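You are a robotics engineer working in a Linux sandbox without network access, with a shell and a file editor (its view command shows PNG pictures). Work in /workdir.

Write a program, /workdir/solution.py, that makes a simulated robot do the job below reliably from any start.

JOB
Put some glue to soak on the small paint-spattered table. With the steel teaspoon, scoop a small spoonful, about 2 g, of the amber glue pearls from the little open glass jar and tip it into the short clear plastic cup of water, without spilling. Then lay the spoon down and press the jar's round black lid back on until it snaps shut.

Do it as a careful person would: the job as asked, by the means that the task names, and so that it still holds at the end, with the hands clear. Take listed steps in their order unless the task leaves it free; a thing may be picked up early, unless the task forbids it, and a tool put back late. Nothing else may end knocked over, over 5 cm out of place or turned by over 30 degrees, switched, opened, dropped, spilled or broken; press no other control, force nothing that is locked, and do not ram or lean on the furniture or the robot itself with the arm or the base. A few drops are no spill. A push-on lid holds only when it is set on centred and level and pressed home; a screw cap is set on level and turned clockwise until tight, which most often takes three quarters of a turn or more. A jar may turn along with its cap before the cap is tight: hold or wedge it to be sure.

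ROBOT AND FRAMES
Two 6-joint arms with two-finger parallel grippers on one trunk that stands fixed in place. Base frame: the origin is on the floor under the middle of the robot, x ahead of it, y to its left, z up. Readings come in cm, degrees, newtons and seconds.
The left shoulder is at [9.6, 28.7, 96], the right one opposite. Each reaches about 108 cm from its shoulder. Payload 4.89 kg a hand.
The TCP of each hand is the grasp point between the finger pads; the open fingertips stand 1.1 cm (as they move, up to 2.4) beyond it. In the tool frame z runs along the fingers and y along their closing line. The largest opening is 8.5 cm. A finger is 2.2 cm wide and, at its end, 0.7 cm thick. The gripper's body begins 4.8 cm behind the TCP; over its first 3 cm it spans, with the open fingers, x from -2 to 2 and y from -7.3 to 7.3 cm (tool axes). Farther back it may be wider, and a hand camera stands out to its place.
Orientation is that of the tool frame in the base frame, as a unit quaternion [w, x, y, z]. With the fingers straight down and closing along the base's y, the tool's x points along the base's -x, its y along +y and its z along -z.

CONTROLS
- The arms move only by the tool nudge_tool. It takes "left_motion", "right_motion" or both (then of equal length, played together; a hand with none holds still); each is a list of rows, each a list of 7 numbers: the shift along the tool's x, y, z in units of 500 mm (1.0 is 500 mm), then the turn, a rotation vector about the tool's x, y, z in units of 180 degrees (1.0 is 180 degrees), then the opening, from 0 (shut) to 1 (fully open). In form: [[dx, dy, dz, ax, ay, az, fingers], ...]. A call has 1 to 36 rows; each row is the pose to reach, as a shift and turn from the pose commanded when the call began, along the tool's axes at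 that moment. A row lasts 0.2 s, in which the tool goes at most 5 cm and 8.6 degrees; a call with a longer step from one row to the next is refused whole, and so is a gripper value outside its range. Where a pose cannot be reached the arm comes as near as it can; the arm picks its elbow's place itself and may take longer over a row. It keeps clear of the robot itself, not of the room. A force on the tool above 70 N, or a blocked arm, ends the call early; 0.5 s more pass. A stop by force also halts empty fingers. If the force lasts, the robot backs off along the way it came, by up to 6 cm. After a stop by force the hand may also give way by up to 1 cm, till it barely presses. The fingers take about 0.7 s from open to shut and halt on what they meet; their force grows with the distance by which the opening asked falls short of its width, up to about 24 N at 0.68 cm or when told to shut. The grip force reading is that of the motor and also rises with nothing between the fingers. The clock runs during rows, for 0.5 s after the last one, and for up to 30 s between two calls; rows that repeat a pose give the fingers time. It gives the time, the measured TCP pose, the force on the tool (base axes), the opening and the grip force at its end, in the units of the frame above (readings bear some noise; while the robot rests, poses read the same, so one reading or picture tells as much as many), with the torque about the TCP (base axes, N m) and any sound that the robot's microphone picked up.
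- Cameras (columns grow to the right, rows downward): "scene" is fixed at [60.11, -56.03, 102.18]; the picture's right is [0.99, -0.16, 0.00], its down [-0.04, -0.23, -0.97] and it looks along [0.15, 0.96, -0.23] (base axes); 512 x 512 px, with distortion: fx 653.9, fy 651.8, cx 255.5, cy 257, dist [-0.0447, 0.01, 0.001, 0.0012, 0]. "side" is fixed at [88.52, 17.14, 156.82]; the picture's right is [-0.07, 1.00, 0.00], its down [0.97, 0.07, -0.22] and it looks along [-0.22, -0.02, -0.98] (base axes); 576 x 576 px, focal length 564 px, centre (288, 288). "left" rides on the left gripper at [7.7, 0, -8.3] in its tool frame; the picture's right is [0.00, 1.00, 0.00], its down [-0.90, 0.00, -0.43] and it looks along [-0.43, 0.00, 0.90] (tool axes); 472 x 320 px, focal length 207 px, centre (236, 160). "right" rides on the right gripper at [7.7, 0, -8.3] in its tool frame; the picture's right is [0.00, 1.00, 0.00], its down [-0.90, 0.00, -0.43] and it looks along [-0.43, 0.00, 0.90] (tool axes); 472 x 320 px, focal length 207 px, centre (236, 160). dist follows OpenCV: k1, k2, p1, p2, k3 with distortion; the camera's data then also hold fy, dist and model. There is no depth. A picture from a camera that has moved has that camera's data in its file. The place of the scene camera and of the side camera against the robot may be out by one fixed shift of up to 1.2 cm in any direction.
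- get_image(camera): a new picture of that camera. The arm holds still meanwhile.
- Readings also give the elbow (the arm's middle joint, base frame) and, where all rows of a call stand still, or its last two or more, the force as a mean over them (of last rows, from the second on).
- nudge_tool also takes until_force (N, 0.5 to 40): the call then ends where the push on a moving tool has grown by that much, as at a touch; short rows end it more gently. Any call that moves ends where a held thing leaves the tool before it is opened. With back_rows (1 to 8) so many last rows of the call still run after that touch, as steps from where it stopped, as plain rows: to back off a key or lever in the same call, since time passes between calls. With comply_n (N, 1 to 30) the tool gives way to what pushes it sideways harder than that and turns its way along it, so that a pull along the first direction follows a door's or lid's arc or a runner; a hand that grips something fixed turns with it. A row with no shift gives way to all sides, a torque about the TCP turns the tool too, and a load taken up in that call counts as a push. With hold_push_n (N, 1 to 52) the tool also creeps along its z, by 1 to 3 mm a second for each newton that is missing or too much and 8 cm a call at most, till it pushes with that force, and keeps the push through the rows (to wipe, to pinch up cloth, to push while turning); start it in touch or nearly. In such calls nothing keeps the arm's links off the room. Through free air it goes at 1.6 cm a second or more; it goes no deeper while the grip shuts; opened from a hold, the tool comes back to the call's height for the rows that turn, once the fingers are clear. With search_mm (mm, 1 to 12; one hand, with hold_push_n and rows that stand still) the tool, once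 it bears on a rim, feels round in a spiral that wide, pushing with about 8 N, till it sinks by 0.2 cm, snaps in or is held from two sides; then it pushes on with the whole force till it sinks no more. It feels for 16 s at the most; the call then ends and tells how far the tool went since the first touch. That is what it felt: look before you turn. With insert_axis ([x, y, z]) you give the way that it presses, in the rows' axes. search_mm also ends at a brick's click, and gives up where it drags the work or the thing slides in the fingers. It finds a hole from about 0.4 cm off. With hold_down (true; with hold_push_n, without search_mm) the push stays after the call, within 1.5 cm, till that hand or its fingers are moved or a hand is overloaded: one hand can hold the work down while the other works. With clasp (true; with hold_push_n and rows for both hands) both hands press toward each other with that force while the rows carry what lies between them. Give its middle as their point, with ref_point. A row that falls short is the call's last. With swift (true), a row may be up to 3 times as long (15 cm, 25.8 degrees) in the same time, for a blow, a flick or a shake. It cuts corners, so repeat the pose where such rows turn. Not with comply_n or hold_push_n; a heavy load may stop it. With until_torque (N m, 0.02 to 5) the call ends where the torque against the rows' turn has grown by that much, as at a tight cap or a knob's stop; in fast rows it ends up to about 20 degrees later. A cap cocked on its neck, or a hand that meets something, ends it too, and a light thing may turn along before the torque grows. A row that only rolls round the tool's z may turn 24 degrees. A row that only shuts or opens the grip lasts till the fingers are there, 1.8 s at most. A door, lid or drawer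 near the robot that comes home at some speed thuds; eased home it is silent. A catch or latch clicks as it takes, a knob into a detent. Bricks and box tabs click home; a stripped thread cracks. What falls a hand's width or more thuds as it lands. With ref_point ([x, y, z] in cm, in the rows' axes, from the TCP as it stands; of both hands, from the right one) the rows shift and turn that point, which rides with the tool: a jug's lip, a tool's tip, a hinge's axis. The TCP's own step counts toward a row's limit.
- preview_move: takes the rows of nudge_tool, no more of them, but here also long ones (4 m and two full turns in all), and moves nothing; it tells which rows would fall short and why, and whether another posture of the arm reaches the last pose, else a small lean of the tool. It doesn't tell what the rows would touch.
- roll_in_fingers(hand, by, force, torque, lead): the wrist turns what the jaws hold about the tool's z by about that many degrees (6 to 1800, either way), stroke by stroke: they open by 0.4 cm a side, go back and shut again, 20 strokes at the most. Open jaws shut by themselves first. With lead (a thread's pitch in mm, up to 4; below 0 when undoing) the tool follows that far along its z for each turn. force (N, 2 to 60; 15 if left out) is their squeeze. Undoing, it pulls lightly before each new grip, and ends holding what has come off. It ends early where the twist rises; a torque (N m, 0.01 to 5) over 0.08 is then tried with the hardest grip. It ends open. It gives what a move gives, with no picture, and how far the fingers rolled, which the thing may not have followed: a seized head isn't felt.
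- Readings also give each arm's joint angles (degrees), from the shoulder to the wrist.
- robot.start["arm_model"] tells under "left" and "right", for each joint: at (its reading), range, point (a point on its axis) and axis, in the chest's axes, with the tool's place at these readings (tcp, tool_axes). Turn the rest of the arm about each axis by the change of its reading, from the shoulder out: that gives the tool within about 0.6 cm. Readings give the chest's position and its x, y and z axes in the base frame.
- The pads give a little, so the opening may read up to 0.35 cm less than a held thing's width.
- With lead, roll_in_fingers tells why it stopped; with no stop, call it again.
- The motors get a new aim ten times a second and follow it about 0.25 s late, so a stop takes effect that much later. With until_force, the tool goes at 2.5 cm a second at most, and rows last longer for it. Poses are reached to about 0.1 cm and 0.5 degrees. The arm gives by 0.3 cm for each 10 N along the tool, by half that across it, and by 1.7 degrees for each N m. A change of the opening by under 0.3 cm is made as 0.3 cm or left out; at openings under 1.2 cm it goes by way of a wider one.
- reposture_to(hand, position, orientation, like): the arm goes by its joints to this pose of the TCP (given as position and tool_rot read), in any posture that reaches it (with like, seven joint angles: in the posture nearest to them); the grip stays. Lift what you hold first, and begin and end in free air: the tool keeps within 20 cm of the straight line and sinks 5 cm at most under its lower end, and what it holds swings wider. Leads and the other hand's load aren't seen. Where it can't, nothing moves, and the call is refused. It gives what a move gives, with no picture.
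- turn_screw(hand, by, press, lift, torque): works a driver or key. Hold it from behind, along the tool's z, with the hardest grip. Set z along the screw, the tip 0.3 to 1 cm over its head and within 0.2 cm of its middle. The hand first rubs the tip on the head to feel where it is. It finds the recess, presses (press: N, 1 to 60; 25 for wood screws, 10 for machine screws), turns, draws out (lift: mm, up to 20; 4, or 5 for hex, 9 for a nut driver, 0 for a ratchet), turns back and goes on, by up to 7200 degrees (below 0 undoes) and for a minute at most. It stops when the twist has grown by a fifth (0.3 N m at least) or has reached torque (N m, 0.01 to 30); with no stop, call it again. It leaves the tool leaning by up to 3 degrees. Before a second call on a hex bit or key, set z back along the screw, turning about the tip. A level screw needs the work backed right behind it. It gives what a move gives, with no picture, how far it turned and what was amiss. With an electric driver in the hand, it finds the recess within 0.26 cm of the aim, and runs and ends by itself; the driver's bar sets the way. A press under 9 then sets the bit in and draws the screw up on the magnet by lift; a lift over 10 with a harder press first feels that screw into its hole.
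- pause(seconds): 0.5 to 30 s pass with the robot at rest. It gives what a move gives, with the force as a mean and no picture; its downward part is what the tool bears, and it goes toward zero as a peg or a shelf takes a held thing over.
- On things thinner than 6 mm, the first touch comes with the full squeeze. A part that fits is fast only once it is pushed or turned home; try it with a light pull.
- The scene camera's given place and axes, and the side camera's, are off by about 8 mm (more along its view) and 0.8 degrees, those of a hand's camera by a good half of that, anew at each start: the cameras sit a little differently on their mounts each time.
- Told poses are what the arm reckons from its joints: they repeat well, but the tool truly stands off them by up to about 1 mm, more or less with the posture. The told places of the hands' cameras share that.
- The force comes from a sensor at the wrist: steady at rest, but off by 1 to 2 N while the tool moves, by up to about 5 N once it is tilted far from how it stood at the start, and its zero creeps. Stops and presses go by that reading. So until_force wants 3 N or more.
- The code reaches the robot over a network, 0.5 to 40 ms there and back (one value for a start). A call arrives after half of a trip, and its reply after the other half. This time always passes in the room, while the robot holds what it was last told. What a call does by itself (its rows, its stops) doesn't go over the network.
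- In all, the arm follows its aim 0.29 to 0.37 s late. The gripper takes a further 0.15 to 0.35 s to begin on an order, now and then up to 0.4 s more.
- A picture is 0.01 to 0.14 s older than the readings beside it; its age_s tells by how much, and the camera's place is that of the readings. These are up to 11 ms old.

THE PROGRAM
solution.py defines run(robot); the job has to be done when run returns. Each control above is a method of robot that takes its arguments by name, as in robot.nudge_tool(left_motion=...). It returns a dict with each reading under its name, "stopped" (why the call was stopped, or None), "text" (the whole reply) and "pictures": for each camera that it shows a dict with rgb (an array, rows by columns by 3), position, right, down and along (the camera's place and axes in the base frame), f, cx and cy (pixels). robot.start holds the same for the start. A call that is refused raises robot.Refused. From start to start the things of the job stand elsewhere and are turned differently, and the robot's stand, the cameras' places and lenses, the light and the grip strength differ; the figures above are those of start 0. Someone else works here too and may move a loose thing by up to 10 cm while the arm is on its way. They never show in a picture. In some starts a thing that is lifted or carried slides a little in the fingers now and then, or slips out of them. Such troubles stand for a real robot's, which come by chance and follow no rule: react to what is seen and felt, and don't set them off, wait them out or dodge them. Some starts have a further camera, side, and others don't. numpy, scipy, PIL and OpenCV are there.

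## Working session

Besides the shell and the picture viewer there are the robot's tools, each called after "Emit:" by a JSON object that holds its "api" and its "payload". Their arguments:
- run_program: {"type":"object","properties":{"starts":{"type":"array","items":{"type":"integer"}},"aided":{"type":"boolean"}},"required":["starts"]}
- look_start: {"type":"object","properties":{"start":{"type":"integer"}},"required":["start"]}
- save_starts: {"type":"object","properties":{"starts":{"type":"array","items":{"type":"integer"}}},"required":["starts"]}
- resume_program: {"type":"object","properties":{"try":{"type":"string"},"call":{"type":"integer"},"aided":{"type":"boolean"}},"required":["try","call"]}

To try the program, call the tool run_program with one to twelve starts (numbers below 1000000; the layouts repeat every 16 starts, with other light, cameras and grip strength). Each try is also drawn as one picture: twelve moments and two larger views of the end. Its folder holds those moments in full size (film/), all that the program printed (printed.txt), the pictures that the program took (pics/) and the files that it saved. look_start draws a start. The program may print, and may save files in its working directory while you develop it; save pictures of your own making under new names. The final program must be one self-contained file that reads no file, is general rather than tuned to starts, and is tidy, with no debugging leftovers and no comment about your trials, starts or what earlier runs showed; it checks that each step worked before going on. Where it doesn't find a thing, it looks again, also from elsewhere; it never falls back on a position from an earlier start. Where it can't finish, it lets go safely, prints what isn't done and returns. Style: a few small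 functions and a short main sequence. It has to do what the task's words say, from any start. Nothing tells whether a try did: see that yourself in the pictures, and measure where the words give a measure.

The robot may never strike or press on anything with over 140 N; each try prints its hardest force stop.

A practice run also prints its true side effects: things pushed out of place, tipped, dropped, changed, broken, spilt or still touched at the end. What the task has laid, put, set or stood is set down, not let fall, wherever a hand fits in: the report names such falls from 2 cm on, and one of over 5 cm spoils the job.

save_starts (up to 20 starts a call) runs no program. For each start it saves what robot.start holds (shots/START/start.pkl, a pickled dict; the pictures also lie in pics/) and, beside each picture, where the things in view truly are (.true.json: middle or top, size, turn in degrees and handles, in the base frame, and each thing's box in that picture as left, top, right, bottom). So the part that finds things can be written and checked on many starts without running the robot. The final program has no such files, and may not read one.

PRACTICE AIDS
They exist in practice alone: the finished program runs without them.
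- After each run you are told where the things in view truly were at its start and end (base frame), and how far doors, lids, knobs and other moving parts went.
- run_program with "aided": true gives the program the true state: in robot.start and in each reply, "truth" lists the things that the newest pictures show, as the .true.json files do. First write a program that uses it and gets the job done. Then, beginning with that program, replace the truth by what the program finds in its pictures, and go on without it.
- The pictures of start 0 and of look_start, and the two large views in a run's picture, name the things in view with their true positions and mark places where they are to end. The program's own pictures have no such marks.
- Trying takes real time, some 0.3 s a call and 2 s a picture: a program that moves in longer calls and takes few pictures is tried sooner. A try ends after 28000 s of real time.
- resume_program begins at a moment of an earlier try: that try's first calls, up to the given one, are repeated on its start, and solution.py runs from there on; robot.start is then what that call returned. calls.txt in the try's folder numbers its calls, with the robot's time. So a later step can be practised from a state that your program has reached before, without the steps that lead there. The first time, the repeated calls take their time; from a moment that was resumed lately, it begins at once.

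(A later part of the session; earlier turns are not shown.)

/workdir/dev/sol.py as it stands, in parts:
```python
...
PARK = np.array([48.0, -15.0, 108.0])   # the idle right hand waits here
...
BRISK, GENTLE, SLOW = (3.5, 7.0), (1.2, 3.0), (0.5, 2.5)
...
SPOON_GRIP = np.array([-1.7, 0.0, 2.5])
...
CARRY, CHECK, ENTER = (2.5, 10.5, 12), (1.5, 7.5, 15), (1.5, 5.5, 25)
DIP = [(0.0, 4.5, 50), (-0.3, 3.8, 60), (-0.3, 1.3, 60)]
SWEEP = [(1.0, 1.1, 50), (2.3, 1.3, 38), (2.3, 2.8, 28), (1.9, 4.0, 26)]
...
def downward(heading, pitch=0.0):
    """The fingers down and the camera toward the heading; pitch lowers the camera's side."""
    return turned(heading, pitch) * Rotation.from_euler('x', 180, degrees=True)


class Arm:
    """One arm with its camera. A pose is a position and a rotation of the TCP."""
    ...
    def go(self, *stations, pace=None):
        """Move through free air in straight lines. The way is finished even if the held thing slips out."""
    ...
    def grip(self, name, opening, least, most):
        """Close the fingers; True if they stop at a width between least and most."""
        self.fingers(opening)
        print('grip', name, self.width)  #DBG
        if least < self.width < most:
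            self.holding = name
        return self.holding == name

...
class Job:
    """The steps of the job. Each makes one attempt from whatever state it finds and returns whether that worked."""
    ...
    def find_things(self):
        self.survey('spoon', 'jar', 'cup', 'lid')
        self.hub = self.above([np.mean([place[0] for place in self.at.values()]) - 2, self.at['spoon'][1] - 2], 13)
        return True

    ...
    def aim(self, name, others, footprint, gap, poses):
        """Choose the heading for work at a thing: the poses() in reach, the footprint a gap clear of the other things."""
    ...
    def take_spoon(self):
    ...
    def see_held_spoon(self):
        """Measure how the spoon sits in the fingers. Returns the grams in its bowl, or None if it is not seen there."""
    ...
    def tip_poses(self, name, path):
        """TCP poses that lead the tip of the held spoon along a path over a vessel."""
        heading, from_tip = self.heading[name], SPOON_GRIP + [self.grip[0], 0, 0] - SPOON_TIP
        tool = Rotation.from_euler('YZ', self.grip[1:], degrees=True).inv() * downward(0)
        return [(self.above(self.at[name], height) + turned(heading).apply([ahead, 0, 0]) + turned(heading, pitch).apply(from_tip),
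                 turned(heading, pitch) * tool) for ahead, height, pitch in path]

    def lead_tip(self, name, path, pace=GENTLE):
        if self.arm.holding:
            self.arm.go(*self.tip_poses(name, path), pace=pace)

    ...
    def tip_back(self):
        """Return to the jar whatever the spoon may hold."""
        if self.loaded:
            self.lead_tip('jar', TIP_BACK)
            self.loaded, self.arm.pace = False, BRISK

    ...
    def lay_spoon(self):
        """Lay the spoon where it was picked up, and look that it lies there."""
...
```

Emit:
{"api": "resume_program", "payload": {"try": "035_start51", "call": 105, "aided": true}}

```text
start 51: the program ran to its end; ended at 245 s after 67 calls; force stops 0; side effects: none; picture: runs/038_start51/film.png
truly, at the start (base frame, cm): teaspoon middle [82.9, 35.5, 67.1], turned -161.0 degrees; glue pearls jar middle [67.5, 20.9, 68.5], turned -59.0 degrees; plastic water cup middle [68.0, 11.0, 69.9], turned -90.0 degrees; square-headed lily slat middle [50.6, 65.9, 98.2], turned 0.0 degrees; coppered lily slat middle [42.5, 65.9, 97.9], turned 0.0 degrees; pale lily slat middle [59.1, 65.9, 98.1], turned 0.0 degrees; water lily slat middle [34.5, 65.9, 97.9], turned 0.0 degrees; grape slat middle [67.9, 65.9, 98.0], turned 0.0 degrees; laurel slat middle [26.8, 65.8, 97.6], turned 0.0 degrees; paint rag middle [68.3, 45.6, 67.9], its own corners [[60.0, 44.1, 65.7], [73.7, 41.1, 66.4], [76.0, 46.0, 66.4], [63.0, 49.4, 66.1]], 36% lying open; silvered olive slat middle [19.0, 65.8, 97.5], turned 0.0 degrees; rinsing mug middle [76.0, 52.4, 69.6], turned 135.0 degrees; hook chain middle [16.9, 62.2, 68.5], turned to 0.0 degrees (shut -70.0, open 70.0); glue pearls lid middle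 [83.0, 19.0, 66.6], turned -90.0 degrees; plastic palette middle [79.3, 37.0, 66.2], turned -90.0 degrees; olive slat middle [11.3, 65.8, 97.5], turned 0.0 degrees
truly, at the end (base frame, cm): teaspoon middle [83.0, 35.5, 67.1], turned -161.0 degrees; glue pearls jar middle [67.5, 20.9, 68.5], turned -59.0 degrees; plastic water cup middle [68.0, 11.0, 69.9], turned -90.0 degrees; plastic palette middle [79.5, 36.8, 66.2], turned -90.0 degrees; paint rag middle [68.4, 45.6, 67.9], its own corners [[60.1, 44.0, 65.7], [73.7, 41.2, 66.4], [76.0, 46.0, 66.4], [63.0, 49.4, 66.1]], 36% lying open; rinsing mug middle [76.0, 52.4, 69.6], turned 135.0 degrees; glue pearls lid middle [83.0, 19.0, 66.6], turned -90.0 degrees; fine brush middle [98.0, 37.3, 84.9], turned 77.0 degrees; fine brush middle [90.9, 17.7, 66.2], turned 94.0 degrees; dark blue pot lid middle [99.6, 33.3, 73.6], turned -92.0 degrees; picture card middle [98.8, 41.8, 84.5], turned -90.0 degrees; red pot lid middle [99.6, 39.2, 73.6], turned -89.0 degrees; dark blue paint pot middle [99.6, 33.3, 70.6], turned -92.0 degrees; wicker basket middle [99.2, 41.1, 79.2], turned -88.0 degrees; green earth pot lid middle [99.6, 25.6, 73.6], turned -88.0 degrees; red paint pot middle [99.6, 39.2, 70.6], turned -89.0 degrees
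truly, parts that move: hook chain turns from -70 (shut) to 70 (open) degrees: 0 at the start, 0 to 0 on the way, 0 at the end
  spoon [ 85.01  35.    66.43 240.5    0.  ] score 1.05
TRUE [([85.0, 35.1, 67.2], -118.0, 18)]
spoon look [ 85.07  35.    66.43 240.35   0.  ] score 1.20
TRUE [([85.0, 35.1, 67.2], -118.0, 18)]
spoon look [ 84.96  35.03  66.43 241.07   0.  ] score 0.96
level [-0.02  0.02  0.6 ]
TRUE [([85.2, 35.0, 67.2], -118.0, 1)]
spoon look [ 85.21  34.95  66.43 241.51   0.  ] score 1.03
TRUE [([85.2, 35.0, 67.2], -118.0, 1)]
spoon look [ 85.21  34.95  66.43 241.55   0.  ] score 0.83
touch [ 0.04  0.04 -0.05]
grip spoon 0.75
held [-0.1 -1.7  0.4] score 1.55 fill 0.00 0.75
held [-0.  -2.2  0.2] score 1.38 fill 0.00 0.75
lay True [0.04 0.04 0.03]
spoon look [ 82.89  35.52  66.43 198.84   0.  ] score 0.80
lay True
```

```bash
cd /workdir; for r in runs/034_start{59,61,62,63,64,65,66,68,69} runs/030_start{49,52,53,55,56,57}; do echo -n "$r "; grep -oE "locate (lid|jar) \[[^]]*\]|^set .*gap \S+|^aim (lid|jar) .*" $r/log.txt | awk '/locate lid/{f=1} f' | tr '\n' ' '; grep -oE "locate jar \[[^]]*\]" $r/log.txt | head -1; done
```

```text
runs/034_start59 locate lid [92.98 19.05] aim lid 205 aim jar 180 locate jar [90.    9.78] set [-0.02  0.03  5.96] gap 4.32 locate jar [89.91  9.78]
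runs/034_start61 locate lid [88.08 18.98] aim lid 180 aim jar 180 locate jar [72.89 23.35] set [-0.01  0.    6.69] gap 4.95 set [0.09 0.16 5.96] gap 4.22 locate jar [72.85 23.38]
runs/034_start62 locate lid [87.91 23.95] aim lid 180 aim jar 180 locate jar [72.51 28.  ] set [0.04 0.03 6.71] gap 5.00 set [-0.14 -0.06  6.04] gap 4.33 locate jar [72.49 27.98]
runs/034_start63 locate lid [87.87 23.89] aim lid 180 aim jar 185 locate jar [76.29 24.6 ] set [0.05 0.   6.61] gap 4.97 set [-0.03 -0.22  5.86] gap 4.22 locate jar [76.25 24.61]
runs/034_start64 locate lid [93.07 18.95] aim lid 180 aim jar 140 locate jar [77.77 20.96] set [-0.   -0.02  6.69] gap 5.04 set [-0.02  0.13  5.95] gap 4.30 locate jar [77.72 20.94]
runs/034_start65 locate lid [88.09 19.08] aim lid 180 aim jar 145 locate jar [75.12 22.  ] set [-0.01  0.04  6.06] gap 4.33 locate jar [75.04 22.05]
runs/034_start66 locate lid [82.99 18.99] aim lid 180 aim jar 145 locate jar [67.33 21.16] set [0.   0.04 5.96] gap 4.33 locate jar [67.21 21.12]
runs/034_start68 locate lid [87.93 19.01] aim lid 180 aim jar 150 locate jar [71.65 22.77] set [0.   0.03 6.62] gap 4.95 set [-0.07  0.34  5.97] gap 4.30 locate jar [71.55 22.77]
runs/034_start69 locate lid [87.98 18.91] aim lid 180 aim jar 190 locate jar [77.42 21.39] set [ 0.07 -0.01  6.64] gap 4.99 set [-0.31 -0.07  5.83] gap 4.18 locate jar [77.31 21.38]
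runs/030_start49 locate lid [88.08 18.89] aim lid 180 aim jar 145 locate jar [75.18 21.85] set [ 0.03 -0.06  6.62] gap 4.96 set [0.04 0.15 6.14] gap 4.48 locate jar [75.02 21.85]
runs/030_start52 locate lid [87.94 19.08] aim lid 180 aim jar 150 locate jar [71.65 22.83] set [ 0.07 -0.02  6.63] gap 5.00 set [ 0.04 -0.    5.87] gap 4.24 locate jar [71.58 22.84]
runs/030_start53 locate lid [87.94 19.09] aim lid 180 aim jar 190 locate jar [77.35 21.56] set [0.12 0.05 6.7 ] gap 5.01 set [-0.39  0.15  6.01] gap 4.32 locate jar [77.3  21.64]
runs/030_start55 locate lid [88.03 18.92] aim lid 180 aim jar 180 locate jar [78.36 21.67] set [0.02 0.06 6.61] gap 4.98 set [-0.09  0.08  5.89] gap 4.26 locate jar [78.28 21.73]
runs/030_start56 locate lid [83.08 18.92] aim lid 180 aim jar 135 locate jar [70.38 21.91] set [0.04 0.01 6.68] gap 5.00 set [-0.67 -0.02  6.  ] gap 4.32 locate jar [70.08 21.91]
runs/030_start57 locate lid [88.   19.06] aim lid 180 aim jar 145 locate jar [75.03 22.08] set [ 0.03 -0.01  6.62] gap 5.01 set [-0.1   0.    5.92] gap 4.31 locate jar [74.94 22.1 ]
```

```bash
cd /workdir; cp dev/sol.py solution.py; python3 -c "import solution"
```

```text
(no output)
```

Emit:
{"api": "run_program", "payload": {"starts": [70,71,72,73,74,75,76,77,78,79]}}

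```text
start 70: the program ran to its end; ended at 290 s after 194 calls; force stops 0; side effects: none; picture: runs/039_start70/film.png
truly, at the start (base frame, cm): teaspoon middle [75.6, 31.9, 67.1], turned 1.0 degrees; glue pearls jar middle [72.0, 21.3, 68.5], turned 1.0 degrees; plastic water cup middle [65.8, 10.2, 69.9], turned 55.0 degrees; square-headed lily slat middle [50.6, 65.9, 98.2], turned 0.0 degrees; pale lily slat middle [59.1, 65.9, 98.1], turned 0.0 degrees; coppered lily slat middle [42.5, 65.9, 97.9], turned 0.0 degrees; grape slat middle [67.9, 65.9, 98.0], turned 0.0 degrees; water lily slat middle [34.5, 65.9, 97.9], turned 0.0 degrees; paint rag middle [68.3, 45.6, 67.9], its own corners [[60.0, 44.1, 65.7], [73.7, 41.1, 66.4], [76.0, 46.0, 66.4], [63.0, 49.4, 66.1]], 36% lying open; rinsing mug middle [76.0, 52.4, 69.6], turned 135.0 degrees; plastic palette middle [79.3, 37.0, 66.2], turned -90.0 degrees
truly, at the end (base frame, cm): teaspoon middle [75.6, 32.0, 67.1], turned -4.0 degrees; glue pearls jar middle [72.1, 21.0, 68.5], turned 3.0 degrees; plastic water cup middle [65.8, 10.2, 69.9], turned 55.0 degrees; glue pearls lid middle [72.1, 21.0, 70.8], turned -89.0 degrees; plastic palette middle [79.3, 37.0, 66.2], turned -90.0 degrees; paint rag middle [68.3, 45.6, 67.9], its own corners [[60.0, 44.1, 65.7], [73.7, 41.1, 66.4], [76.0, 46.0, 66.4], [63.0, 49.4, 66.1]], 36% lying open; rinsing mug middle [76.0, 52.4, 69.6], turned 135.0 degrees; fine brush middle [90.9, 17.7, 66.2], turned 94.0 degrees; fine brush middle [92.8, 15.4, 66.4], turned 87.0 degrees; green earth pot lid middle [99.6, 25.6, 73.6], turned -88.0 degrees; dark blue paint pot middle [99.6, 33.3, 70.6], turned -92.0 degrees; green earth paint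 pot middle [99.6, 25.6, 70.6], turned -88.0 degrees; fine brush middle [94.3, 14.9, 66.3], turned 87.0 degrees; picture card middle [98.8, 41.8, 84.5], turned -90.0 degrees; wicker basket middle [99.2, 41.1, 79.2], turned -88.0 degrees; red paint pot middle [99.6, 39.2, 70.6], turned -89.0 degrees

start 71: the program ran to its end; ended at 778 s after 568 calls; force stops 0; side effects: none; picture: runs/039_start71/film.png
truly, at the start (base frame, cm): teaspoon middle [83.9, 32.2, 67.1], turned 11.0 degrees; glue pearls jar middle [78.3, 21.8, 68.5], turned 117.0 degrees; plastic water cup middle [71.0, 10.8, 69.9], turned 34.0 degrees; square-headed lily slat middle [55.6, 65.9, 98.2], turned 0.0 degrees; coppered lily slat middle [47.5, 65.9, 97.9], turned 0.0 degrees; pale lily slat middle [64.1, 65.9, 98.1], turned 0.0 degrees; water lily slat middle [39.5, 65.9, 97.9], turned 0.0 degrees; grape slat middle [72.9, 65.9, 98.0], turned 0.0 degrees; paint rag middle [73.3, 45.6, 67.9], its own corners [[65.0, 44.1, 65.7], [78.7, 41.1, 66.4], [81.0, 46.0, 66.4], [68.0, 49.4, 66.1]], 36% lying open; rinsing mug middle [81.0, 52.4, 69.6], turned 135.0 degrees; chrome maulstick middle [93.0, -1.2, 59.1], turned -90.0 degrees
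truly, at the end (base frame, cm): teaspoon middle [81.9, 32.0, 67.1], turned 10.0 degrees; glue pearls jar middle [78.4, 21.7, 68.5], turned 118.0 degrees; plastic water cup middle [71.0, 10.8, 69.9], turned 34.0 degrees; glue pearls lid middle [78.4, 21.7, 70.8], turned -79.0 degrees; plastic palette middle [85.4, 37.1, 66.2], turned -90.0 degrees; paint rag middle [73.4, 45.6, 67.9], its own corners [[65.1, 43.9, 65.7], [78.8, 41.4, 66.4], [81.0, 46.0, 66.4], [68.0, 49.4, 66.1]], 35% lying open; rinsing mug middle [81.0, 52.4, 69.6], turned 135.0 degrees; fine brush middle [95.9, 17.7, 66.2], turned 94.0 degrees; fine brush middle [103.0, 37.3, 84.9], turned 77.0 degrees; dark blue pot lid middle [104.6, 33.3, 73.6], turned -92.0 degrees; green earth pot lid middle [104.6, 25.6, 73.6], turned -88.0 degrees; fine brush middle [97.8, 15.4, 66.4], turned 87.0 degrees; dark blue paint pot middle [104.6, 33.3, 70.6], turned -92.0 degrees; green earth paint pot middle [104.6, 25.6, 70.6], turned -88.0 degrees; red pot lid middle [104.6, 39.2, 73.6], turned -89.0 degrees; picture card middle [103.8, 41.8, 84.5], turned -90.0 degrees

start 72: the program ran to its end; ended at 216 s after 140 calls; force stops 0; side effects: none; picture: runs/039_start72/film.png
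truly, at the start (base frame, cm): teaspoon middle [84.0, 34.5, 67.2], turned 51.0 degrees; glue pearls jar middle [70.0, 22.0, 68.5], turned -90.0 degrees; plastic water cup middle [70.5, 13.3, 69.9], turned -91.0 degrees; pale lily slat middle [59.1, 65.9, 98.1], turned 0.0 degrees; grape slat middle [67.9, 65.9, 98.0], turned 0.0 degrees; square-headed lily slat middle [50.6, 65.9, 98.2], turned 0.0 degrees; coppered lily slat middle [42.4, 65.9, 97.9], turned 0.0 degrees; paint rag middle [68.3, 45.6, 67.9], its own corners [[60.0, 44.1, 65.7], [73.7, 41.1, 66.4], [76.0, 46.0, 66.4], [63.0, 49.4, 66.1]], 36% lying open; rinsing mug middle [76.0, 52.4, 69.6], turned 135.0 degrees; water lily slat middle [34.5, 65.9, 97.9], turned 0.0 degrees; plastic palette middle [79.3, 37.0, 66.2], turned -90.0 degrees; fine brush middle [98.0, 37.3, 84.9], turned 77.0 degrees; picture card middle [98.8, 41.8, 84.5], turned -90.0 degrees; laurel slat middle [26.8, 65.8, 97.6], turned 0.0 degrees; wicker basket middle [99.2, 41.2, 79.2], turned -88.0 degrees; glue pearls lid middle [83.0, 19.0, 66.6], turned -90.0 degrees
truly, at the end (base frame, cm): teaspoon middle [83.3, 33.7, 67.1], turned 51.0 degrees; glue pearls jar middle [69.8, 22.1, 68.5], turned -90.0 degrees; plastic water cup middle [70.5, 13.3, 69.9], turned -91.0 degrees; glue pearls lid middle [69.8, 22.1, 70.8], turned -128.0 degrees; plastic palette middle [79.4, 37.0, 66.2], turned -90.0 degrees; paint rag middle [68.3, 45.6, 67.9], its own corners [[60.0, 44.1, 65.7], [73.7, 41.2, 66.4], [76.0, 46.0, 66.4], [63.0, 49.4, 66.1]], 36% lying open; rinsing mug middle [76.0, 52.4, 69.6], turned 135.0 degrees; fine brush middle [98.0, 37.3, 84.9], turned 77.0 degrees; dark blue pot lid middle [99.6, 33.3, 73.6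], turned -92.0 degrees; fine brush middle [90.9, 17.7, 66.2], turned 94.0 degrees; red pot lid middle [99.6, 39.2, 73.6], turned -89.0 degrees; picture card middle [98.8, 41.8, 84.5], turned -90.0 degrees; green earth pot lid middle [99.6, 25.6, 73.6], turned -88.0 degrees; dark blue paint pot middle [99.6, 33.3, 70.6], turned -92.0 degrees; wicker basket middle [99.2, 41.2, 79.2], turned -88.0 degrees; red paint pot middle [99.6, 39.2, 70.6], turned -89.0 degrees

start 73: the program ran to its end; ended at 253 s after 167 calls; force stops 0; side effects: none; picture: runs/039_start73/film.png
truly, at the start (base frame, cm): teaspoon middle [88.1, 32.9, 67.1], turned -132.0 degrees; glue pearls jar middle [75.0, 22.0, 68.5], turned -90.0 degrees; plastic water cup middle [75.7, 11.1, 69.9], turned -141.0 degrees; coppered lily slat middle [47.4, 65.9, 97.9], turned 0.0 degrees; square-headed lily slat middle [55.6, 65.9, 98.2], turned 0.0 degrees; water lily slat middle [39.5, 65.9, 97.9], turned 0.0 degrees; pale lily slat middle [64.1, 65.9, 98.1], turned 0.0 degrees; grape slat middle [72.9, 65.9, 98.0], turned 0.0 degrees; paint rag middle [73.3, 45.6, 67.9], its own corners [[65.0, 44.1, 65.7], [78.7, 41.1, 66.4], [81.0, 46.0, 66.4], [68.0, 49.4, 66.1]], 36% lying open
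truly, at the end (base frame, cm): teaspoon middle [88.0, 33.0, 67.1], turned -131.0 degrees; glue pearls jar middle [75.0, 22.1, 68.5], turned -92.0 degrees; plastic water cup middle [75.7, 11.1, 69.9], turned -141.0 degrees; glue pearls lid middle [75.0, 22.1, 70.8], turned -126.0 degrees; plastic palette middle [84.4, 37.0, 66.2], turned -90.0 degrees; paint rag middle [73.3, 45.6, 67.9], its own corners [[65.0, 44.1, 65.7], [78.7, 41.1, 66.4], [81.0, 46.0, 66.4], [68.0, 49.4, 66.1]], 36% lying open; rinsing mug middle [81.0, 52.4, 69.6], turned 135.0 degrees; fine brush middle [95.9, 17.7, 66.2], turned 94.0 degrees; fine brush middle [103.0, 37.3, 84.9], turned 77.0 degrees; dark blue pot lid middle [104.6, 33.3, 73.6], turned -92.0 degrees; green earth pot lid middle [104.6, 25.6, 73.6], turned -88.0 degrees; dark blue paint pot middle [104.6, 33.3, 70.6], turned -92.0 degrees; red pot lid middle [104.6, 39.2, 73.6], turned -89.0 degrees; fine brush middle [97.8, 15.4, 66.4], turned 87.0 degrees; picture card middle [103.8, 41.8, 84.5], turned -90.0 degrees; green earth paint pot middle [104.6, 25.6, 70.6], turned -88.0 degrees

start 74: the program ran to its end; ended at 231 s after 149 calls; force stops 0; side effects: none; picture: runs/039_start74/film.png
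truly, at the start (base frame, cm): teaspoon middle [80.5, 37.1, 67.1], turned 99.0 degrees; glue pearls jar middle [70.0, 22.0, 68.5], turned -90.0 degrees; plastic water cup middle [72.6, 11.6, 69.9], turned -32.0 degrees; square-headed lily slat middle [50.6, 65.9, 98.2], turned 0.0 degrees; coppered lily slat middle [42.5, 65.9, 97.9], turned 0.0 degrees; pale lily slat middle [59.1, 65.9, 98.1], turned 0.0 degrees; water lily slat middle [34.5, 65.9, 97.9], turned 0.0 degrees; grape slat middle [67.9, 65.9, 98.0], turned 0.0 degrees; laurel slat middle [26.8, 65.8, 97.6], turned 0.0 degrees; paint rag middle [68.3, 45.6, 67.9], its own corners [[60.0, 44.1, 65.7], [73.7, 41.1, 66.4], [76.0, 46.0, 66.4], [63.0, 49.4, 66.1]], 36% lying open; silvered olive slat middle [19.0, 65.8, 97.5], turned 0.0 degrees; rinsing mug middle [76.0, 52.4, 69.6], turned 135.0 degrees; plastic palette middle [79.3, 37.0, 66.2], turned -90.0 degrees
truly, at the end (base frame, cm): teaspoon middle [80.4, 37.0, 67.1], turned 99.0 degrees; glue pearls jar middle [70.2, 21.9, 68.5], turned -90.0 degrees; plastic water cup middle [72.6, 11.6, 69.9], turned -32.0 degrees; plastic palette middle [79.4, 37.0, 66.2], turned -90.0 degrees; glue pearls lid middle [70.2, 21.9, 70.8], turned -115.0 degrees; paint rag middle [68.3, 45.6, 67.9], its own corners [[60.0, 44.1, 65.7], [73.7, 41.1, 66.4], [76.0, 46.0, 66.4], [63.0, 49.4, 66.1]], 36% lying open; rinsing mug middle [76.0, 52.4, 69.6], turned 135.0 degrees; fine brush middle [98.0, 37.3, 84.9], turned 77.0 degrees; picture card middle [98.8, 41.8, 84.5], turned -90.0 degrees; dark blue pot lid middle [99.6, 33.3, 73.6], turned -92.0 degrees; red pot lid middle [99.6, 39.2, 73.6], turned -89.0 degrees; wicker basket middle [99.2, 41.1, 79.2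], turned -88.0 degrees; dark blue paint pot middle [99.6, 33.3, 70.6], turned -92.0 degrees; red paint pot middle [99.6, 39.2, 70.6], turned -89.0 degrees; fine brush middle [90.9, 17.7, 66.2], turned 94.0 degrees; green earth pot lid middle [99.6, 25.6, 73.6], turned -88.0 degrees

start 75: the program ran to its end; ended at 121 s after 86 calls; force stops 0; side effects: spoon is still touched; picture: runs/039_start75/film.png
truly, at the start (base frame, cm): teaspoon middle [94.4, 38.7, 67.1], turned -13.0 degrees; glue pearls jar middle [90.0, 9.7, 68.5], turned 21.0 degrees; plastic water cup middle [76.1, 12.7, 69.9], turned 4.0 degrees; square-headed lily slat middle [60.6, 65.9, 98.2], turned 0.0 degrees; pale lily slat middle [69.1, 65.9, 98.1], turned 0.0 degrees; coppered lily slat middle [52.5, 65.9, 97.9], turned 0.0 degrees; paint rag middle [78.3, 45.6, 67.9], its own corners [[70.0, 44.1, 65.7], [83.7, 41.1, 66.4], [86.0, 46.0, 66.4], [73.0, 49.4, 66.1]], 36% lying open; grape slat middle [77.9, 65.9, 98.0], turned 0.0 degrees; water lily slat middle [44.5, 65.9, 97.9], turned 0.0 degrees; rinsing mug middle [86.0, 52.4, 69.6], turned 135.0 degrees; laurel slat middle [36.8, 65.8, 97.6], turned 0.0 degrees; plastic palette middle [89.3, 37.0, 66.2], turned -90.0 degrees; silvered olive slat middle [29.0, 65.8, 97.5], turned 0.0 degrees; glue pearls lid middle [93.0, 19.0, 66.6], turned -90.0 degrees
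truly, at the end (base frame, cm): teaspoon middle [94.4, 12.8, 74.9], turned -149.0 degrees; glue pearls jar middle [90.0, 9.7, 68.5], turned 21.0 degrees; plastic water cup middle [76.1, 12.7, 69.9], turned 4.0 degrees; glue pearls lid middle [93.0, 19.0, 66.6], turned -90.0 degrees; fine brush middle [100.9, 17.7, 66.2], turned 94.0 degrees; fine brush middle [102.8, 15.4, 66.4], turned 87.0 degrees; fine brush middle [104.3, 14.9, 66.3], turned 87.0 degrees; red ochre pot lid middle [109.6, 13.7, 73.6], turned -89.0 degrees; fine brush middle [105.5, 13.2, 66.3], turned 87.0 degrees; fine brush middle [110.6, 13.4, 74.2], turned 95.0 degrees; dark green pot lid middle [109.6, 7.8, 73.6], turned -92.0 degrees; red ochre paint pot middle [109.6, 13.7, 70.6], turned -89.0 degrees; violet pot lid middle [109.6, 19.7, 73.6], turned -91.0 degrees; dark green paint pot middle [109.6, 7.8, 70.6], turned -92.0 degrees; fine brush middle [111.4, 17.2, 74.2], turned 95.0 degrees; violet paint pot middle [109.6, 19.7, 70.6], turned -91.0 degrees

start 76: the program ran to its end; ended at 222 s after 141 calls; force stops 0; side effects: none; picture: runs/039_start76/film.png
truly, at the start (base frame, cm): teaspoon middle [88.4, 36.6, 67.1], turned 56.0 degrees; glue pearls jar middle [70.3, 22.6, 68.5], turned -30.0 degrees; plastic water cup middle [74.4, 11.2, 69.9], turned -74.0 degrees; square-headed lily slat middle [55.6, 65.9, 98.2], turned 0.0 degrees; pale lily slat middle [64.1, 65.9, 98.1], turned 0.0 degrees; coppered lily slat middle [47.5, 65.9, 97.9], turned 0.0 degrees; water lily slat middle [39.5, 65.9, 97.9], turned 0.0 degrees; grape slat middle [72.9, 65.9, 98.0], turned 0.0 degrees; laurel slat middle [31.8, 65.8, 97.6], turned 0.0 degrees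; paint rag middle [73.3, 45.6, 67.9], its own corners [[65.0, 44.1, 65.7], [78.7, 41.1, 66.4], [81.0, 46.0, 66.4], [68.0, 49.4, 66.1]], 36% lying open; silvered olive slat middle [24.0, 65.8, 97.5], turned 0.0 degrees; rinsing mug middle [81.0, 52.4, 69.6], turned 135.0 degrees; olive slat middle [16.3, 65.8, 97.5], turned 0.0 degrees; chrome maulstick middle [93.0, -1.2, 59.1], turned -90.0 degrees; hook chain middle [21.9, 62.2, 68.5], turned to 0.0 degrees (shut -70.0, open 70.0); plastic palette middle [84.3, 37.0, 66.2], turned -90.0 degrees
truly, at the end (base frame, cm): teaspoon middle [88.5, 36.4, 67.1], turned 55.0 degrees; glue pearls jar middle [70.3, 22.8, 68.5], turned -31.0 degrees; plastic water cup middle [74.4, 11.2, 69.9], turned -74.0 degrees; plastic palette middle [84.6, 36.8, 66.2], turned -90.0 degrees; paint rag middle [73.4, 45.5, 67.9], its own corners [[65.1, 43.8, 65.7], [78.7, 41.2, 66.4], [81.0, 46.0, 66.4], [68.0, 49.4, 66.1]], 36% lying open; glue pearls lid middle [70.3, 22.8, 70.8], turned -100.0 degrees; rinsing mug middle [81.0, 52.4, 69.6], turned 135.0 degrees; fine brush middle [103.0, 37.3, 84.9], turned 77.0 degrees; dark blue pot lid middle [104.6, 33.3, 73.6], turned -92.0 degrees; picture card middle [103.8, 41.8, 84.5], turned -90.0 degrees; red pot lid middle [104.6, 39.2, 73.6], turned -89.0 degrees; wicker basket middle [104.2, 41.1, 79.2], turned -88.0 degrees; fine brush middle [95.9, 17.7, 66.2], turned 94.0 degrees; dark blue paint pot middle [104.6, 33.3, 70.6], turned -92.0 degrees; red paint pot middle [104.6, 39.2, 70.6], turned -89.0 degrees; green earth pot lid middle [104.6, 25.6, 73.6], turned -88.0 degrees
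truly, parts that move: hook chain turns from -70 (shut) to 70 (open) degrees: 0 at the start, 0 to 0 on the way, 0 at the end

start 77: the program ran to its end; ended at 242 s after 145 calls; force stops 0; side effects: none; picture: runs/039_start77/film.png
truly, at the start (base frame, cm): teaspoon middle [88.8, 40.4, 67.1], turned -9.0 degrees; glue pearls jar middle [72.8, 23.4, 68.5], turned 175.0 degrees; plastic water cup middle [77.6, 10.5, 69.9], turned -102.0 degrees; coppered lily slat middle [47.4, 65.9, 97.9], turned 0.0 degrees; water lily slat middle [39.5, 65.9, 97.9], turned 0.0 degrees; square-headed lily slat middle [55.6, 65.9, 98.2], turned 0.0 degrees; laurel slat middle [31.8, 65.8, 97.6], turned 0.0 degrees; silvered olive slat middle [24.0, 65.8, 97.5], turned 0.0 degrees; pale lily slat middle [64.1, 65.9, 98.1], turned 0.0 degrees; olive slat middle [16.2, 65.8, 97.5], turned 0.0 degrees; grape slat middle [72.9, 65.9, 98.0], turned 0.0 degrees; paint rag middle [73.3, 45.6, 67.9], its own corners [[65.0, 44.1, 65.7], [78.7, 41.1, 66.4], [81.0, 46.0, 66.4], [68.0, 49.4, 66.1]], 36% lying open
truly, at the end (base frame, cm): teaspoon middle [88.3, 40.7, 67.1], turned -10.0 degrees; glue pearls jar middle [72.8, 23.7, 68.5], turned -179.0 degrees; plastic water cup middle [77.6, 10.5, 69.9], turned -102.0 degrees; plastic palette middle [84.3, 37.0, 66.2], turned -90.0 degrees; paint rag middle [73.3, 45.6, 67.9], its own corners [[65.0, 44.1, 65.7], [78.7, 41.1, 66.4], [81.0, 46.0, 66.4], [68.0, 49.4, 66.1]], 36% lying open; rinsing mug middle [81.0, 52.4, 69.6], turned 135.0 degrees; glue pearls lid middle [72.8, 23.7, 70.8], turned -90.0 degrees; fine brush middle [103.0, 37.3, 84.9], turned 77.0 degrees; picture card middle [103.8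, 41.8, 84.5], turned -90.0 degrees; red pot lid middle [104.6, 39.2, 73.6], turned -89.0 degrees; wicker basket middle [104.2, 41.2, 79.2], turned -88.0 degrees; dark blue pot lid middle [104.6, 33.3, 73.6], turned -92.0 degrees; red paint pot middle [104.6, 39.2, 70.6], turned -89.0 degrees; dark blue paint pot middle [104.6, 33.3, 70.6], turned -92.0 degrees; white paint pot middle [104.6, 45.2, 70.6], turned -91.0 degrees; raw sienna pot lid middle [104.6, 51.1, 73.6], turned -88.0 degrees

start 78: the program ran to its end; ended at 469 s after 316 calls; force stops 0; side effects: none; picture: runs/039_start78/film.png
truly, at the start (base frame, cm): teaspoon middle [85.0, 39.0, 67.1], turned 10.0 degrees; glue pearls jar middle [72.6, 28.1, 68.5], turned 164.0 degrees; plastic water cup middle [80.8, 14.5, 69.9], turned -80.0 degrees; paint rag middle [73.4, 50.6, 67.9], its own corners [[65.0, 49.1, 65.7], [78.7, 46.1, 66.4], [81.0, 51.0, 66.4], [68.0, 54.4, 66.1]], 36% lying open; pale lily slat middle [64.1, 70.9, 98.1], turned 0.0 degrees; square-headed lily slat middle [55.6, 70.9, 98.2], turned 0.0 degrees; coppered lily slat middle [47.5, 70.9, 97.9], turned 0.0 degrees; grape slat middle [72.9, 70.9, 98.0], turned 0.0 degrees; rinsing mug middle [81.0, 57.4, 69.6], turned 135.0 degrees; plastic palette middle [84.3, 42.0, 66.2], turned -90.0 degrees; water lily slat middle [39.5, 70.9, 97.9], turned 0.0 degrees; glue pearls lid middle [88.0, 24.0, 66.6], turned -90.0 degrees; fine brush middle [103.0, 42.3, 84.9], turned 77.0 degrees; picture card middle [103.8, 46.8, 84.5], turned -90.0 degrees
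truly, at the end (base frame, cm): teaspoon middle [85.0, 39.2, 67.1], turned 13.0 degrees; glue pearls jar middle [72.8, 28.2, 68.5], turned 167.0 degrees; plastic water cup middle [80.8, 14.5, 69.9], turned -80.0 degrees; glue pearls lid middle [72.8, 28.2, 70.8], turned -90.0 degrees; plastic palette middle [84.5, 41.9, 66.2], turned -90.0 degrees; paint rag middle [73.4, 50.6, 67.9], its own corners [[65.1, 49.0, 65.7], [78.7, 46.2, 66.4], [81.0, 51.0, 66.4], [68.0, 54.4, 66.1]], 36% lying open; rinsing mug middle [81.0, 57.4, 69.6], turned 135.0 degrees; fine brush middle [103.0, 42.3, 84.9], turned 77.0 degrees; fine brush middle [95.9, 22.7, 66.2], turned 94.0 degrees; dark blue pot lid middle [104.6, 38.3, 73.6], turned -92.0 degrees; green earth pot lid middle [104.6, 30.6, 73.6], turned -88.0 degrees; red pot lid middle [104.6, 44.2, 73.6], turned -89.0 degrees; dark blue paint pot middle [104.6, 38.3, 70.6], turned -92.0 degrees; picture card middle [103.8, 46.8, 84.5], turned -90.0 degrees; wicker basket middle [104.2, 46.1, 79.2], turned -88.0 degrees; green earth paint pot middle [104.6, 30.6, 70.6], turned -88.0 degrees

start 79: the program ran to its end; ended at 301 s after 194 calls; force stops 0; side effects: none; picture: runs/039_start79/film.png
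truly, at the start (base frame, cm): teaspoon middle [89.4, 41.7, 67.2], turned -68.0 degrees; glue pearls jar middle [76.4, 24.7, 68.5], turned -157.0 degrees; plastic water cup middle [71.3, 14.1, 69.9], turned 169.0 degrees; coppered lily slat middle [47.5, 70.9, 97.9], turned 0.0 degrees; water lily slat middle [39.5, 70.9, 97.9], turned 0.0 degrees; square-headed lily slat middle [55.6, 70.9, 98.2], turned 0.0 degrees; laurel slat middle [31.8, 70.8, 97.6], turned 0.0 degrees; pale lily slat middle [64.1, 70.9, 98.1], turned 0.0 degrees; grape slat middle [72.9, 70.9, 98.0], turned 0.0 degrees; paint rag middle [73.4, 50.6, 67.9], its own corners [[65.0, 49.1, 65.7], [78.7, 46.1, 66.4], [81.0, 51.0, 66.4], [68.0, 54.4, 66.1]], 36% lying open
truly, at the end (base frame, cm): teaspoon middle [88.9, 42.8, 67.1], turned -68.0 degrees; glue pearls jar middle [76.3, 24.5, 68.5], turned -159.0 degrees; plastic water cup middle [71.3, 14.1, 69.9], turned 169.0 degrees; plastic palette middle [84.4, 41.9, 66.2], turned -90.0 degrees; paint rag middle [73.4, 50.6, 67.8], its own corners [[65.0, 49.0, 65.7], [78.7, 46.1, 66.4], [81.3, 51.3, 66.4], [68.0, 54.4, 66.1]], 36% lying open; glue pearls lid middle [76.3, 24.5, 70.8], turned -74.0 degrees; rinsing mug middle [81.0, 57.9, 69.6], turned 137.0 degrees; fine brush middle [103.0, 42.3, 84.9], turned 77.0 degrees; dark blue pot lid middle [104.6, 38.3, 73.6], turned -92.0 degrees; picture card middle [103.8, 46.8, 84.5], turned -90.0 degrees; red pot lid middle [104.6, 44.2, 73.6], turned -89.0 degrees; wicker basket middle [104.2, 46.1, 79.2], turned -88.0 degrees; dark blue paint pot middle [104.6, 38.3, 70.6], turned -92.0 degrees; fine brush middle [95.9, 22.7, 66.2], turned 94.0 degrees; red paint pot middle [104.6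, 44.2, 70.6], turned -89.0 degrees; green earth pot lid middle [104.6, 30.6, 73.6], turned -88.0 degrees
```

```bash
cd /workdir; python3 dev/log.py runs/039_*; tail -14 runs/039_start75/log.txt; tail -5 runs/039_start75/calls.txt
```

```text
70 S0.95 w0.71 e<0.2,11> e 3.3 3.3 3.3 2.8 2.6 2.2 @50 cup=2.16 e e lay0.11 w7.24 slide (0, 0) 0.99 0.99 gap4.99 gap4.18 press True 7.6 min 0.43 0.36 0.39
71 S1.13 w0.73 e<0.1,16> e<0.4,18> e 
     !!REGRIP
     e lay0.23 w0.73 e<0.1,10> e<0.3,18> e 
     !!REGRIP
     e lay0.18 w0.73 e<0.3,15> e<0.4,18> e 
     !!REGRIP
     e lay0.19 w0.73 e e<1.1,22> e(s0.85) 
     !!REGRIP
     e lay w0.73 e<0.1,11> e 3.0 2.9 2.5 0.8<0.5,15> e e<0.9,20> e 
     !!REGRIP
     e lay0.21 w0.73 e<0.2,10> e 1.7<0.7,16> @45 cup=1.99 e<1.0,21> e<1.6,23> lay0.26 w7.24 slide (6, -4) 0.64 0.48 
     !!REGRIP lid
     w7.1 slide (0, 0) 0.96 0.96 gap5.03 gap4.22 press True 7.66 min 0.49 0.36 0.42
72 S1.20 w0.72 e<0.2,6> e 1.7<0.3,14> @45 cup=1.93 e e<0.7,19> lay0.07 w7.25 slide (0, 0) 0.93 0.93 gap4.90 gap4.20 press True 7.47 min 0.42 0.27 0.46
73 S0.94 w0.75 e<-0.2,-2> e 3.2 2.9 2.7 2.0 @48 cup=1.91 e e lay0.11 w7.24 slide (0, 0) 0.95 0.95 gap4.99 gap4.36 press True 7.57 min 0.45 0.24 0.37
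74 S0.98 w0.75 e<-0.1,0> e 2.4 2.2 @46 cup=1.91 e e lay-0.03 w7.24 slide (0, 0) 0.97 0.97 gap5.02 gap4.31 press True 7.53 min 0.3 0.22 0.44
75 S1.04 w0.71 e<-0.1,10> e<-0.2,13> 2.5(s0.71) 0.8<0.1,23> 
     !!Not done: put the glue to soak, lay the spoon down, set the lid on the jar, press the lid shut (row 1 steps farther than a row can; nothing moved).
     min 0.26 0.29 0.43
76 S0.82 w0.75 e<-0.1,7> e 1.9<-0.3,13> @45 cup=1.82 e e lay0.06 w7.23 slide (0, 0) 0.96 0.96 gap4.94 gap4.17 press True 7.55 min 0.44 0.39 0.34
77 S0.95 w0.72 e<0.2,10> e 2.2 @45 cup=2.05<0.3,15> e e lay w7.23 slide (0, 0) 0.98 0.98 gap5.00 gap4.30 press True 7.69 min 0.45 0.31 0.46
78 S0.87 w0.71 e<0.2,9> e<0.2,6> 2.3<0.1,10> 
     !!pitch 46 held [ 0.3 -3.7 -1. ] score 0.66 no spoon 0.71
     e<0.2,4> 
     !!held [ 0.2 -8.3 -1.2] score 0.70 no spoon 0.31
     
     !!held [ 0.2 -7.5 -1.2] score 0.67 no spoon 0.31
     
     !!REGRIP
     
     !!held [-0.  -1.4 -1.2] score 0.56 no spoon 0.31
     lay0.33 S0.90 w0.71 e<0.0,10> e 2.3 2.3 2.4 2.4 2.1 @48 cup=2.29 e e lay0.11 w7.24 slide (0, 0) 0.93 0.93 gap4.98 gap4.39 press True 7.6 min 0.48 0.39 0.31
79 S0.83 w0.75 
     !!SLIPPED spoon 0.0 [85.4 43.4 77.9]
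     
     !!  STOP stopped in row 12 (left hand): the held thing left the tool; the commanded pose is now the measured one [85.45 43.36 77.86]
     S0.59 w0.75 e<-0.0,8> e<-0.1,12> 2.3 2.0 @46 cup=2.20 e<0.3,16> e<0.8,18> lay0.17 w7.25 slide (2, -3) 0.75 0.75 gap4.91 gap4.25 press True 7.51 min 0.45 0.31 0.38
fix [0.11 0.28 0.07] [ 0.18  0.28 -0.07] 66.11
  spoon [ 94.53  38.53  66.41 347.67   0.  ] score 1.04
(jar 0.26) (cup 0.32) (lid 0.43) spoon look [ 94.48  38.58  66.41 346.51   0.  ] score 1.19
spoon look [ 94.45  38.6   66.41 346.82   0.  ] score 1.03
touch [0.04 0.05 0.06]
grip spoon 0.71
held [-0.1  9.7 -0.1] score 1.73 fill 0.00 0.71
(cup 0.29) locate cup [75.97 12.61] moved 0.02
(jar 0.31) locate jar [89.91  9.6 ] moved 0.14
aim jar 210
held [-0.2 12.8 -0.2] score 1.68 fill 0.00 0.71
pitch 45 held [-0.1 14.8 -0.3] score 0.71 fill 2.56 0.71
pitch 46 held [ 0.1 23.3 -0.1] score 1.49 fill 0.83 0.67
Not done: put the glue to soak, lay the spoon down, set the lid on the jar, press the lid shut (row 1 steps farther than a row can; nothing moved).
80 118.0 s nudge_tool
81 118.0 s get_image
82 119.3 s nudge_tool
83 120.1 s nudge_tool
84 121.0 s nudge_tool
```

View /workdir/runs/039_start75/film.png

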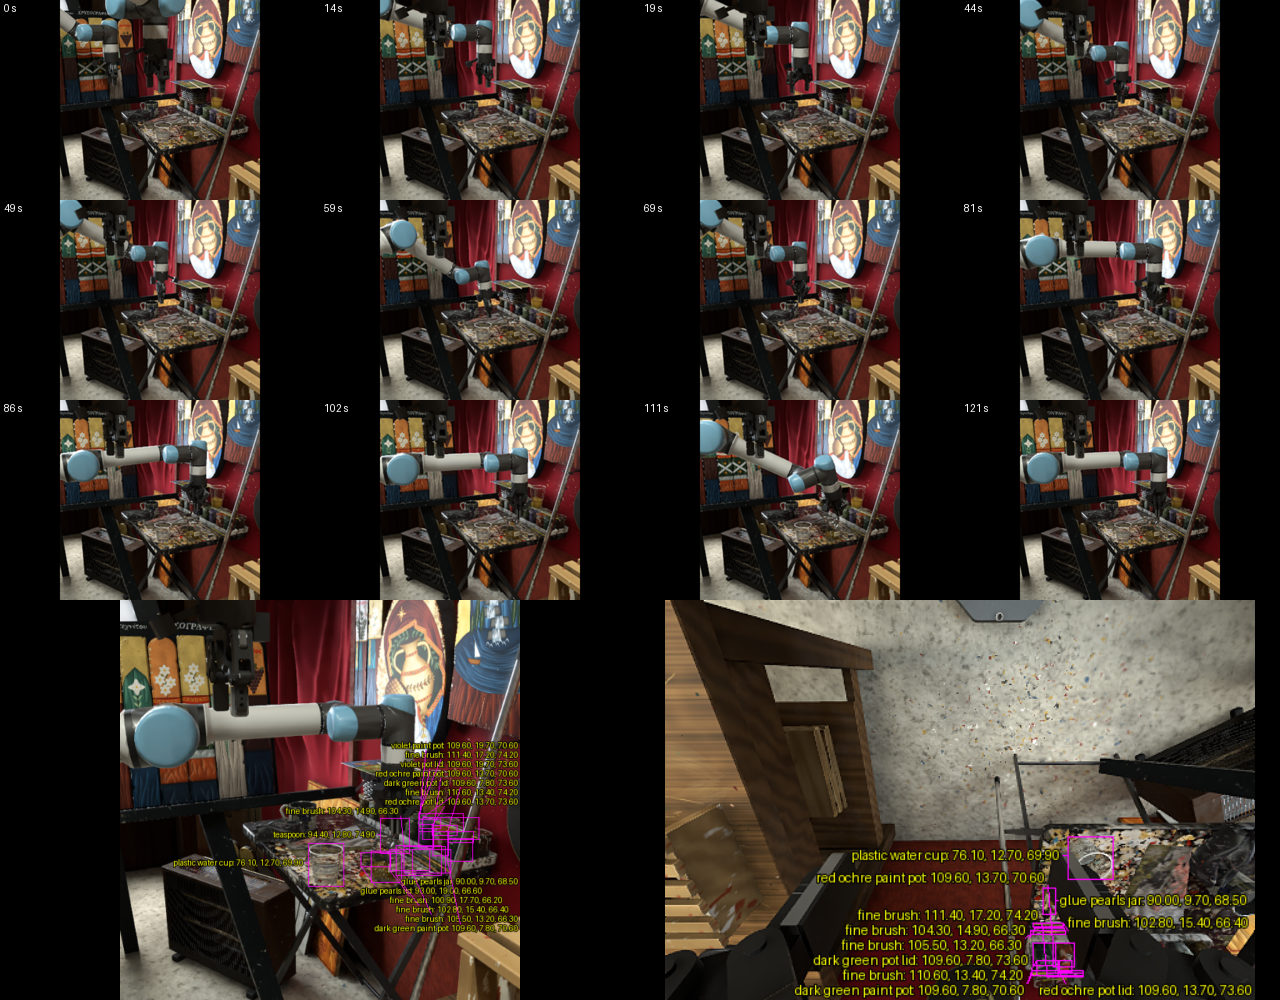

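```bash
cd /workdir; cat > dev/e16.py <<'EOF'

def run(robot):
    P = builtins.print
    globals()['print'] = functools.partial(builtins.print, file=open('log.txt', 'w'), flush=True)
    job = Job(robot); arm = job.arm
    Arm(robot, 'right').go((PARK, downward(180)))
    job.find_things()
    def see():
        g = job.see_held_spoon(); P('(%.1f,%.0f,w%.2f%s)' % (job.grip[0], job.grip[1], arm.width, '' if not g else ',%.1fg' % g), end=' ')
    try:
        for g in (-2.2, -2.7, -1.7):
            SPOON_GRIP[0] = g; P('\ngrip', g, end=' ')
            for _ in range(3):
                if job.take_spoon(): break
                P('lost', end=' ')
            see()
            job.aim('jar', ['cup'], np.arange(-13, 17), 9, lambda: job.tip_poses('jar', DIP + SWEEP))
            for _ in range(2):
                job.lead_tip('jar', [CARRY]); P('carry', end=''); see()
                job.lead_tip('jar', [CARRY, CHECK, ENTER] + DIP[:-1])
                job.lead_tip('jar', DIP[-1:] + SWEEP, SLOW)
                job.lead_tip('jar', [(0.5, 4.5, 45)], (1.0, 1.5)); job.lead_tip('jar', [ENTER, CHECK]); P('scoop', end=''); see()
                job.loaded = True; job.tip_back()
            job.lay_spoon()
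    except (Unfinished, robot.Refused) as e:
        P(e)
    pickle.dump((job.arm.shots, job.arm.fix, job.table, BOWLS), open('shots.pkl', 'wb'))
EOF
cat dev/sol.py dev/e16.py > solution.py
```

```text
(no output)
```

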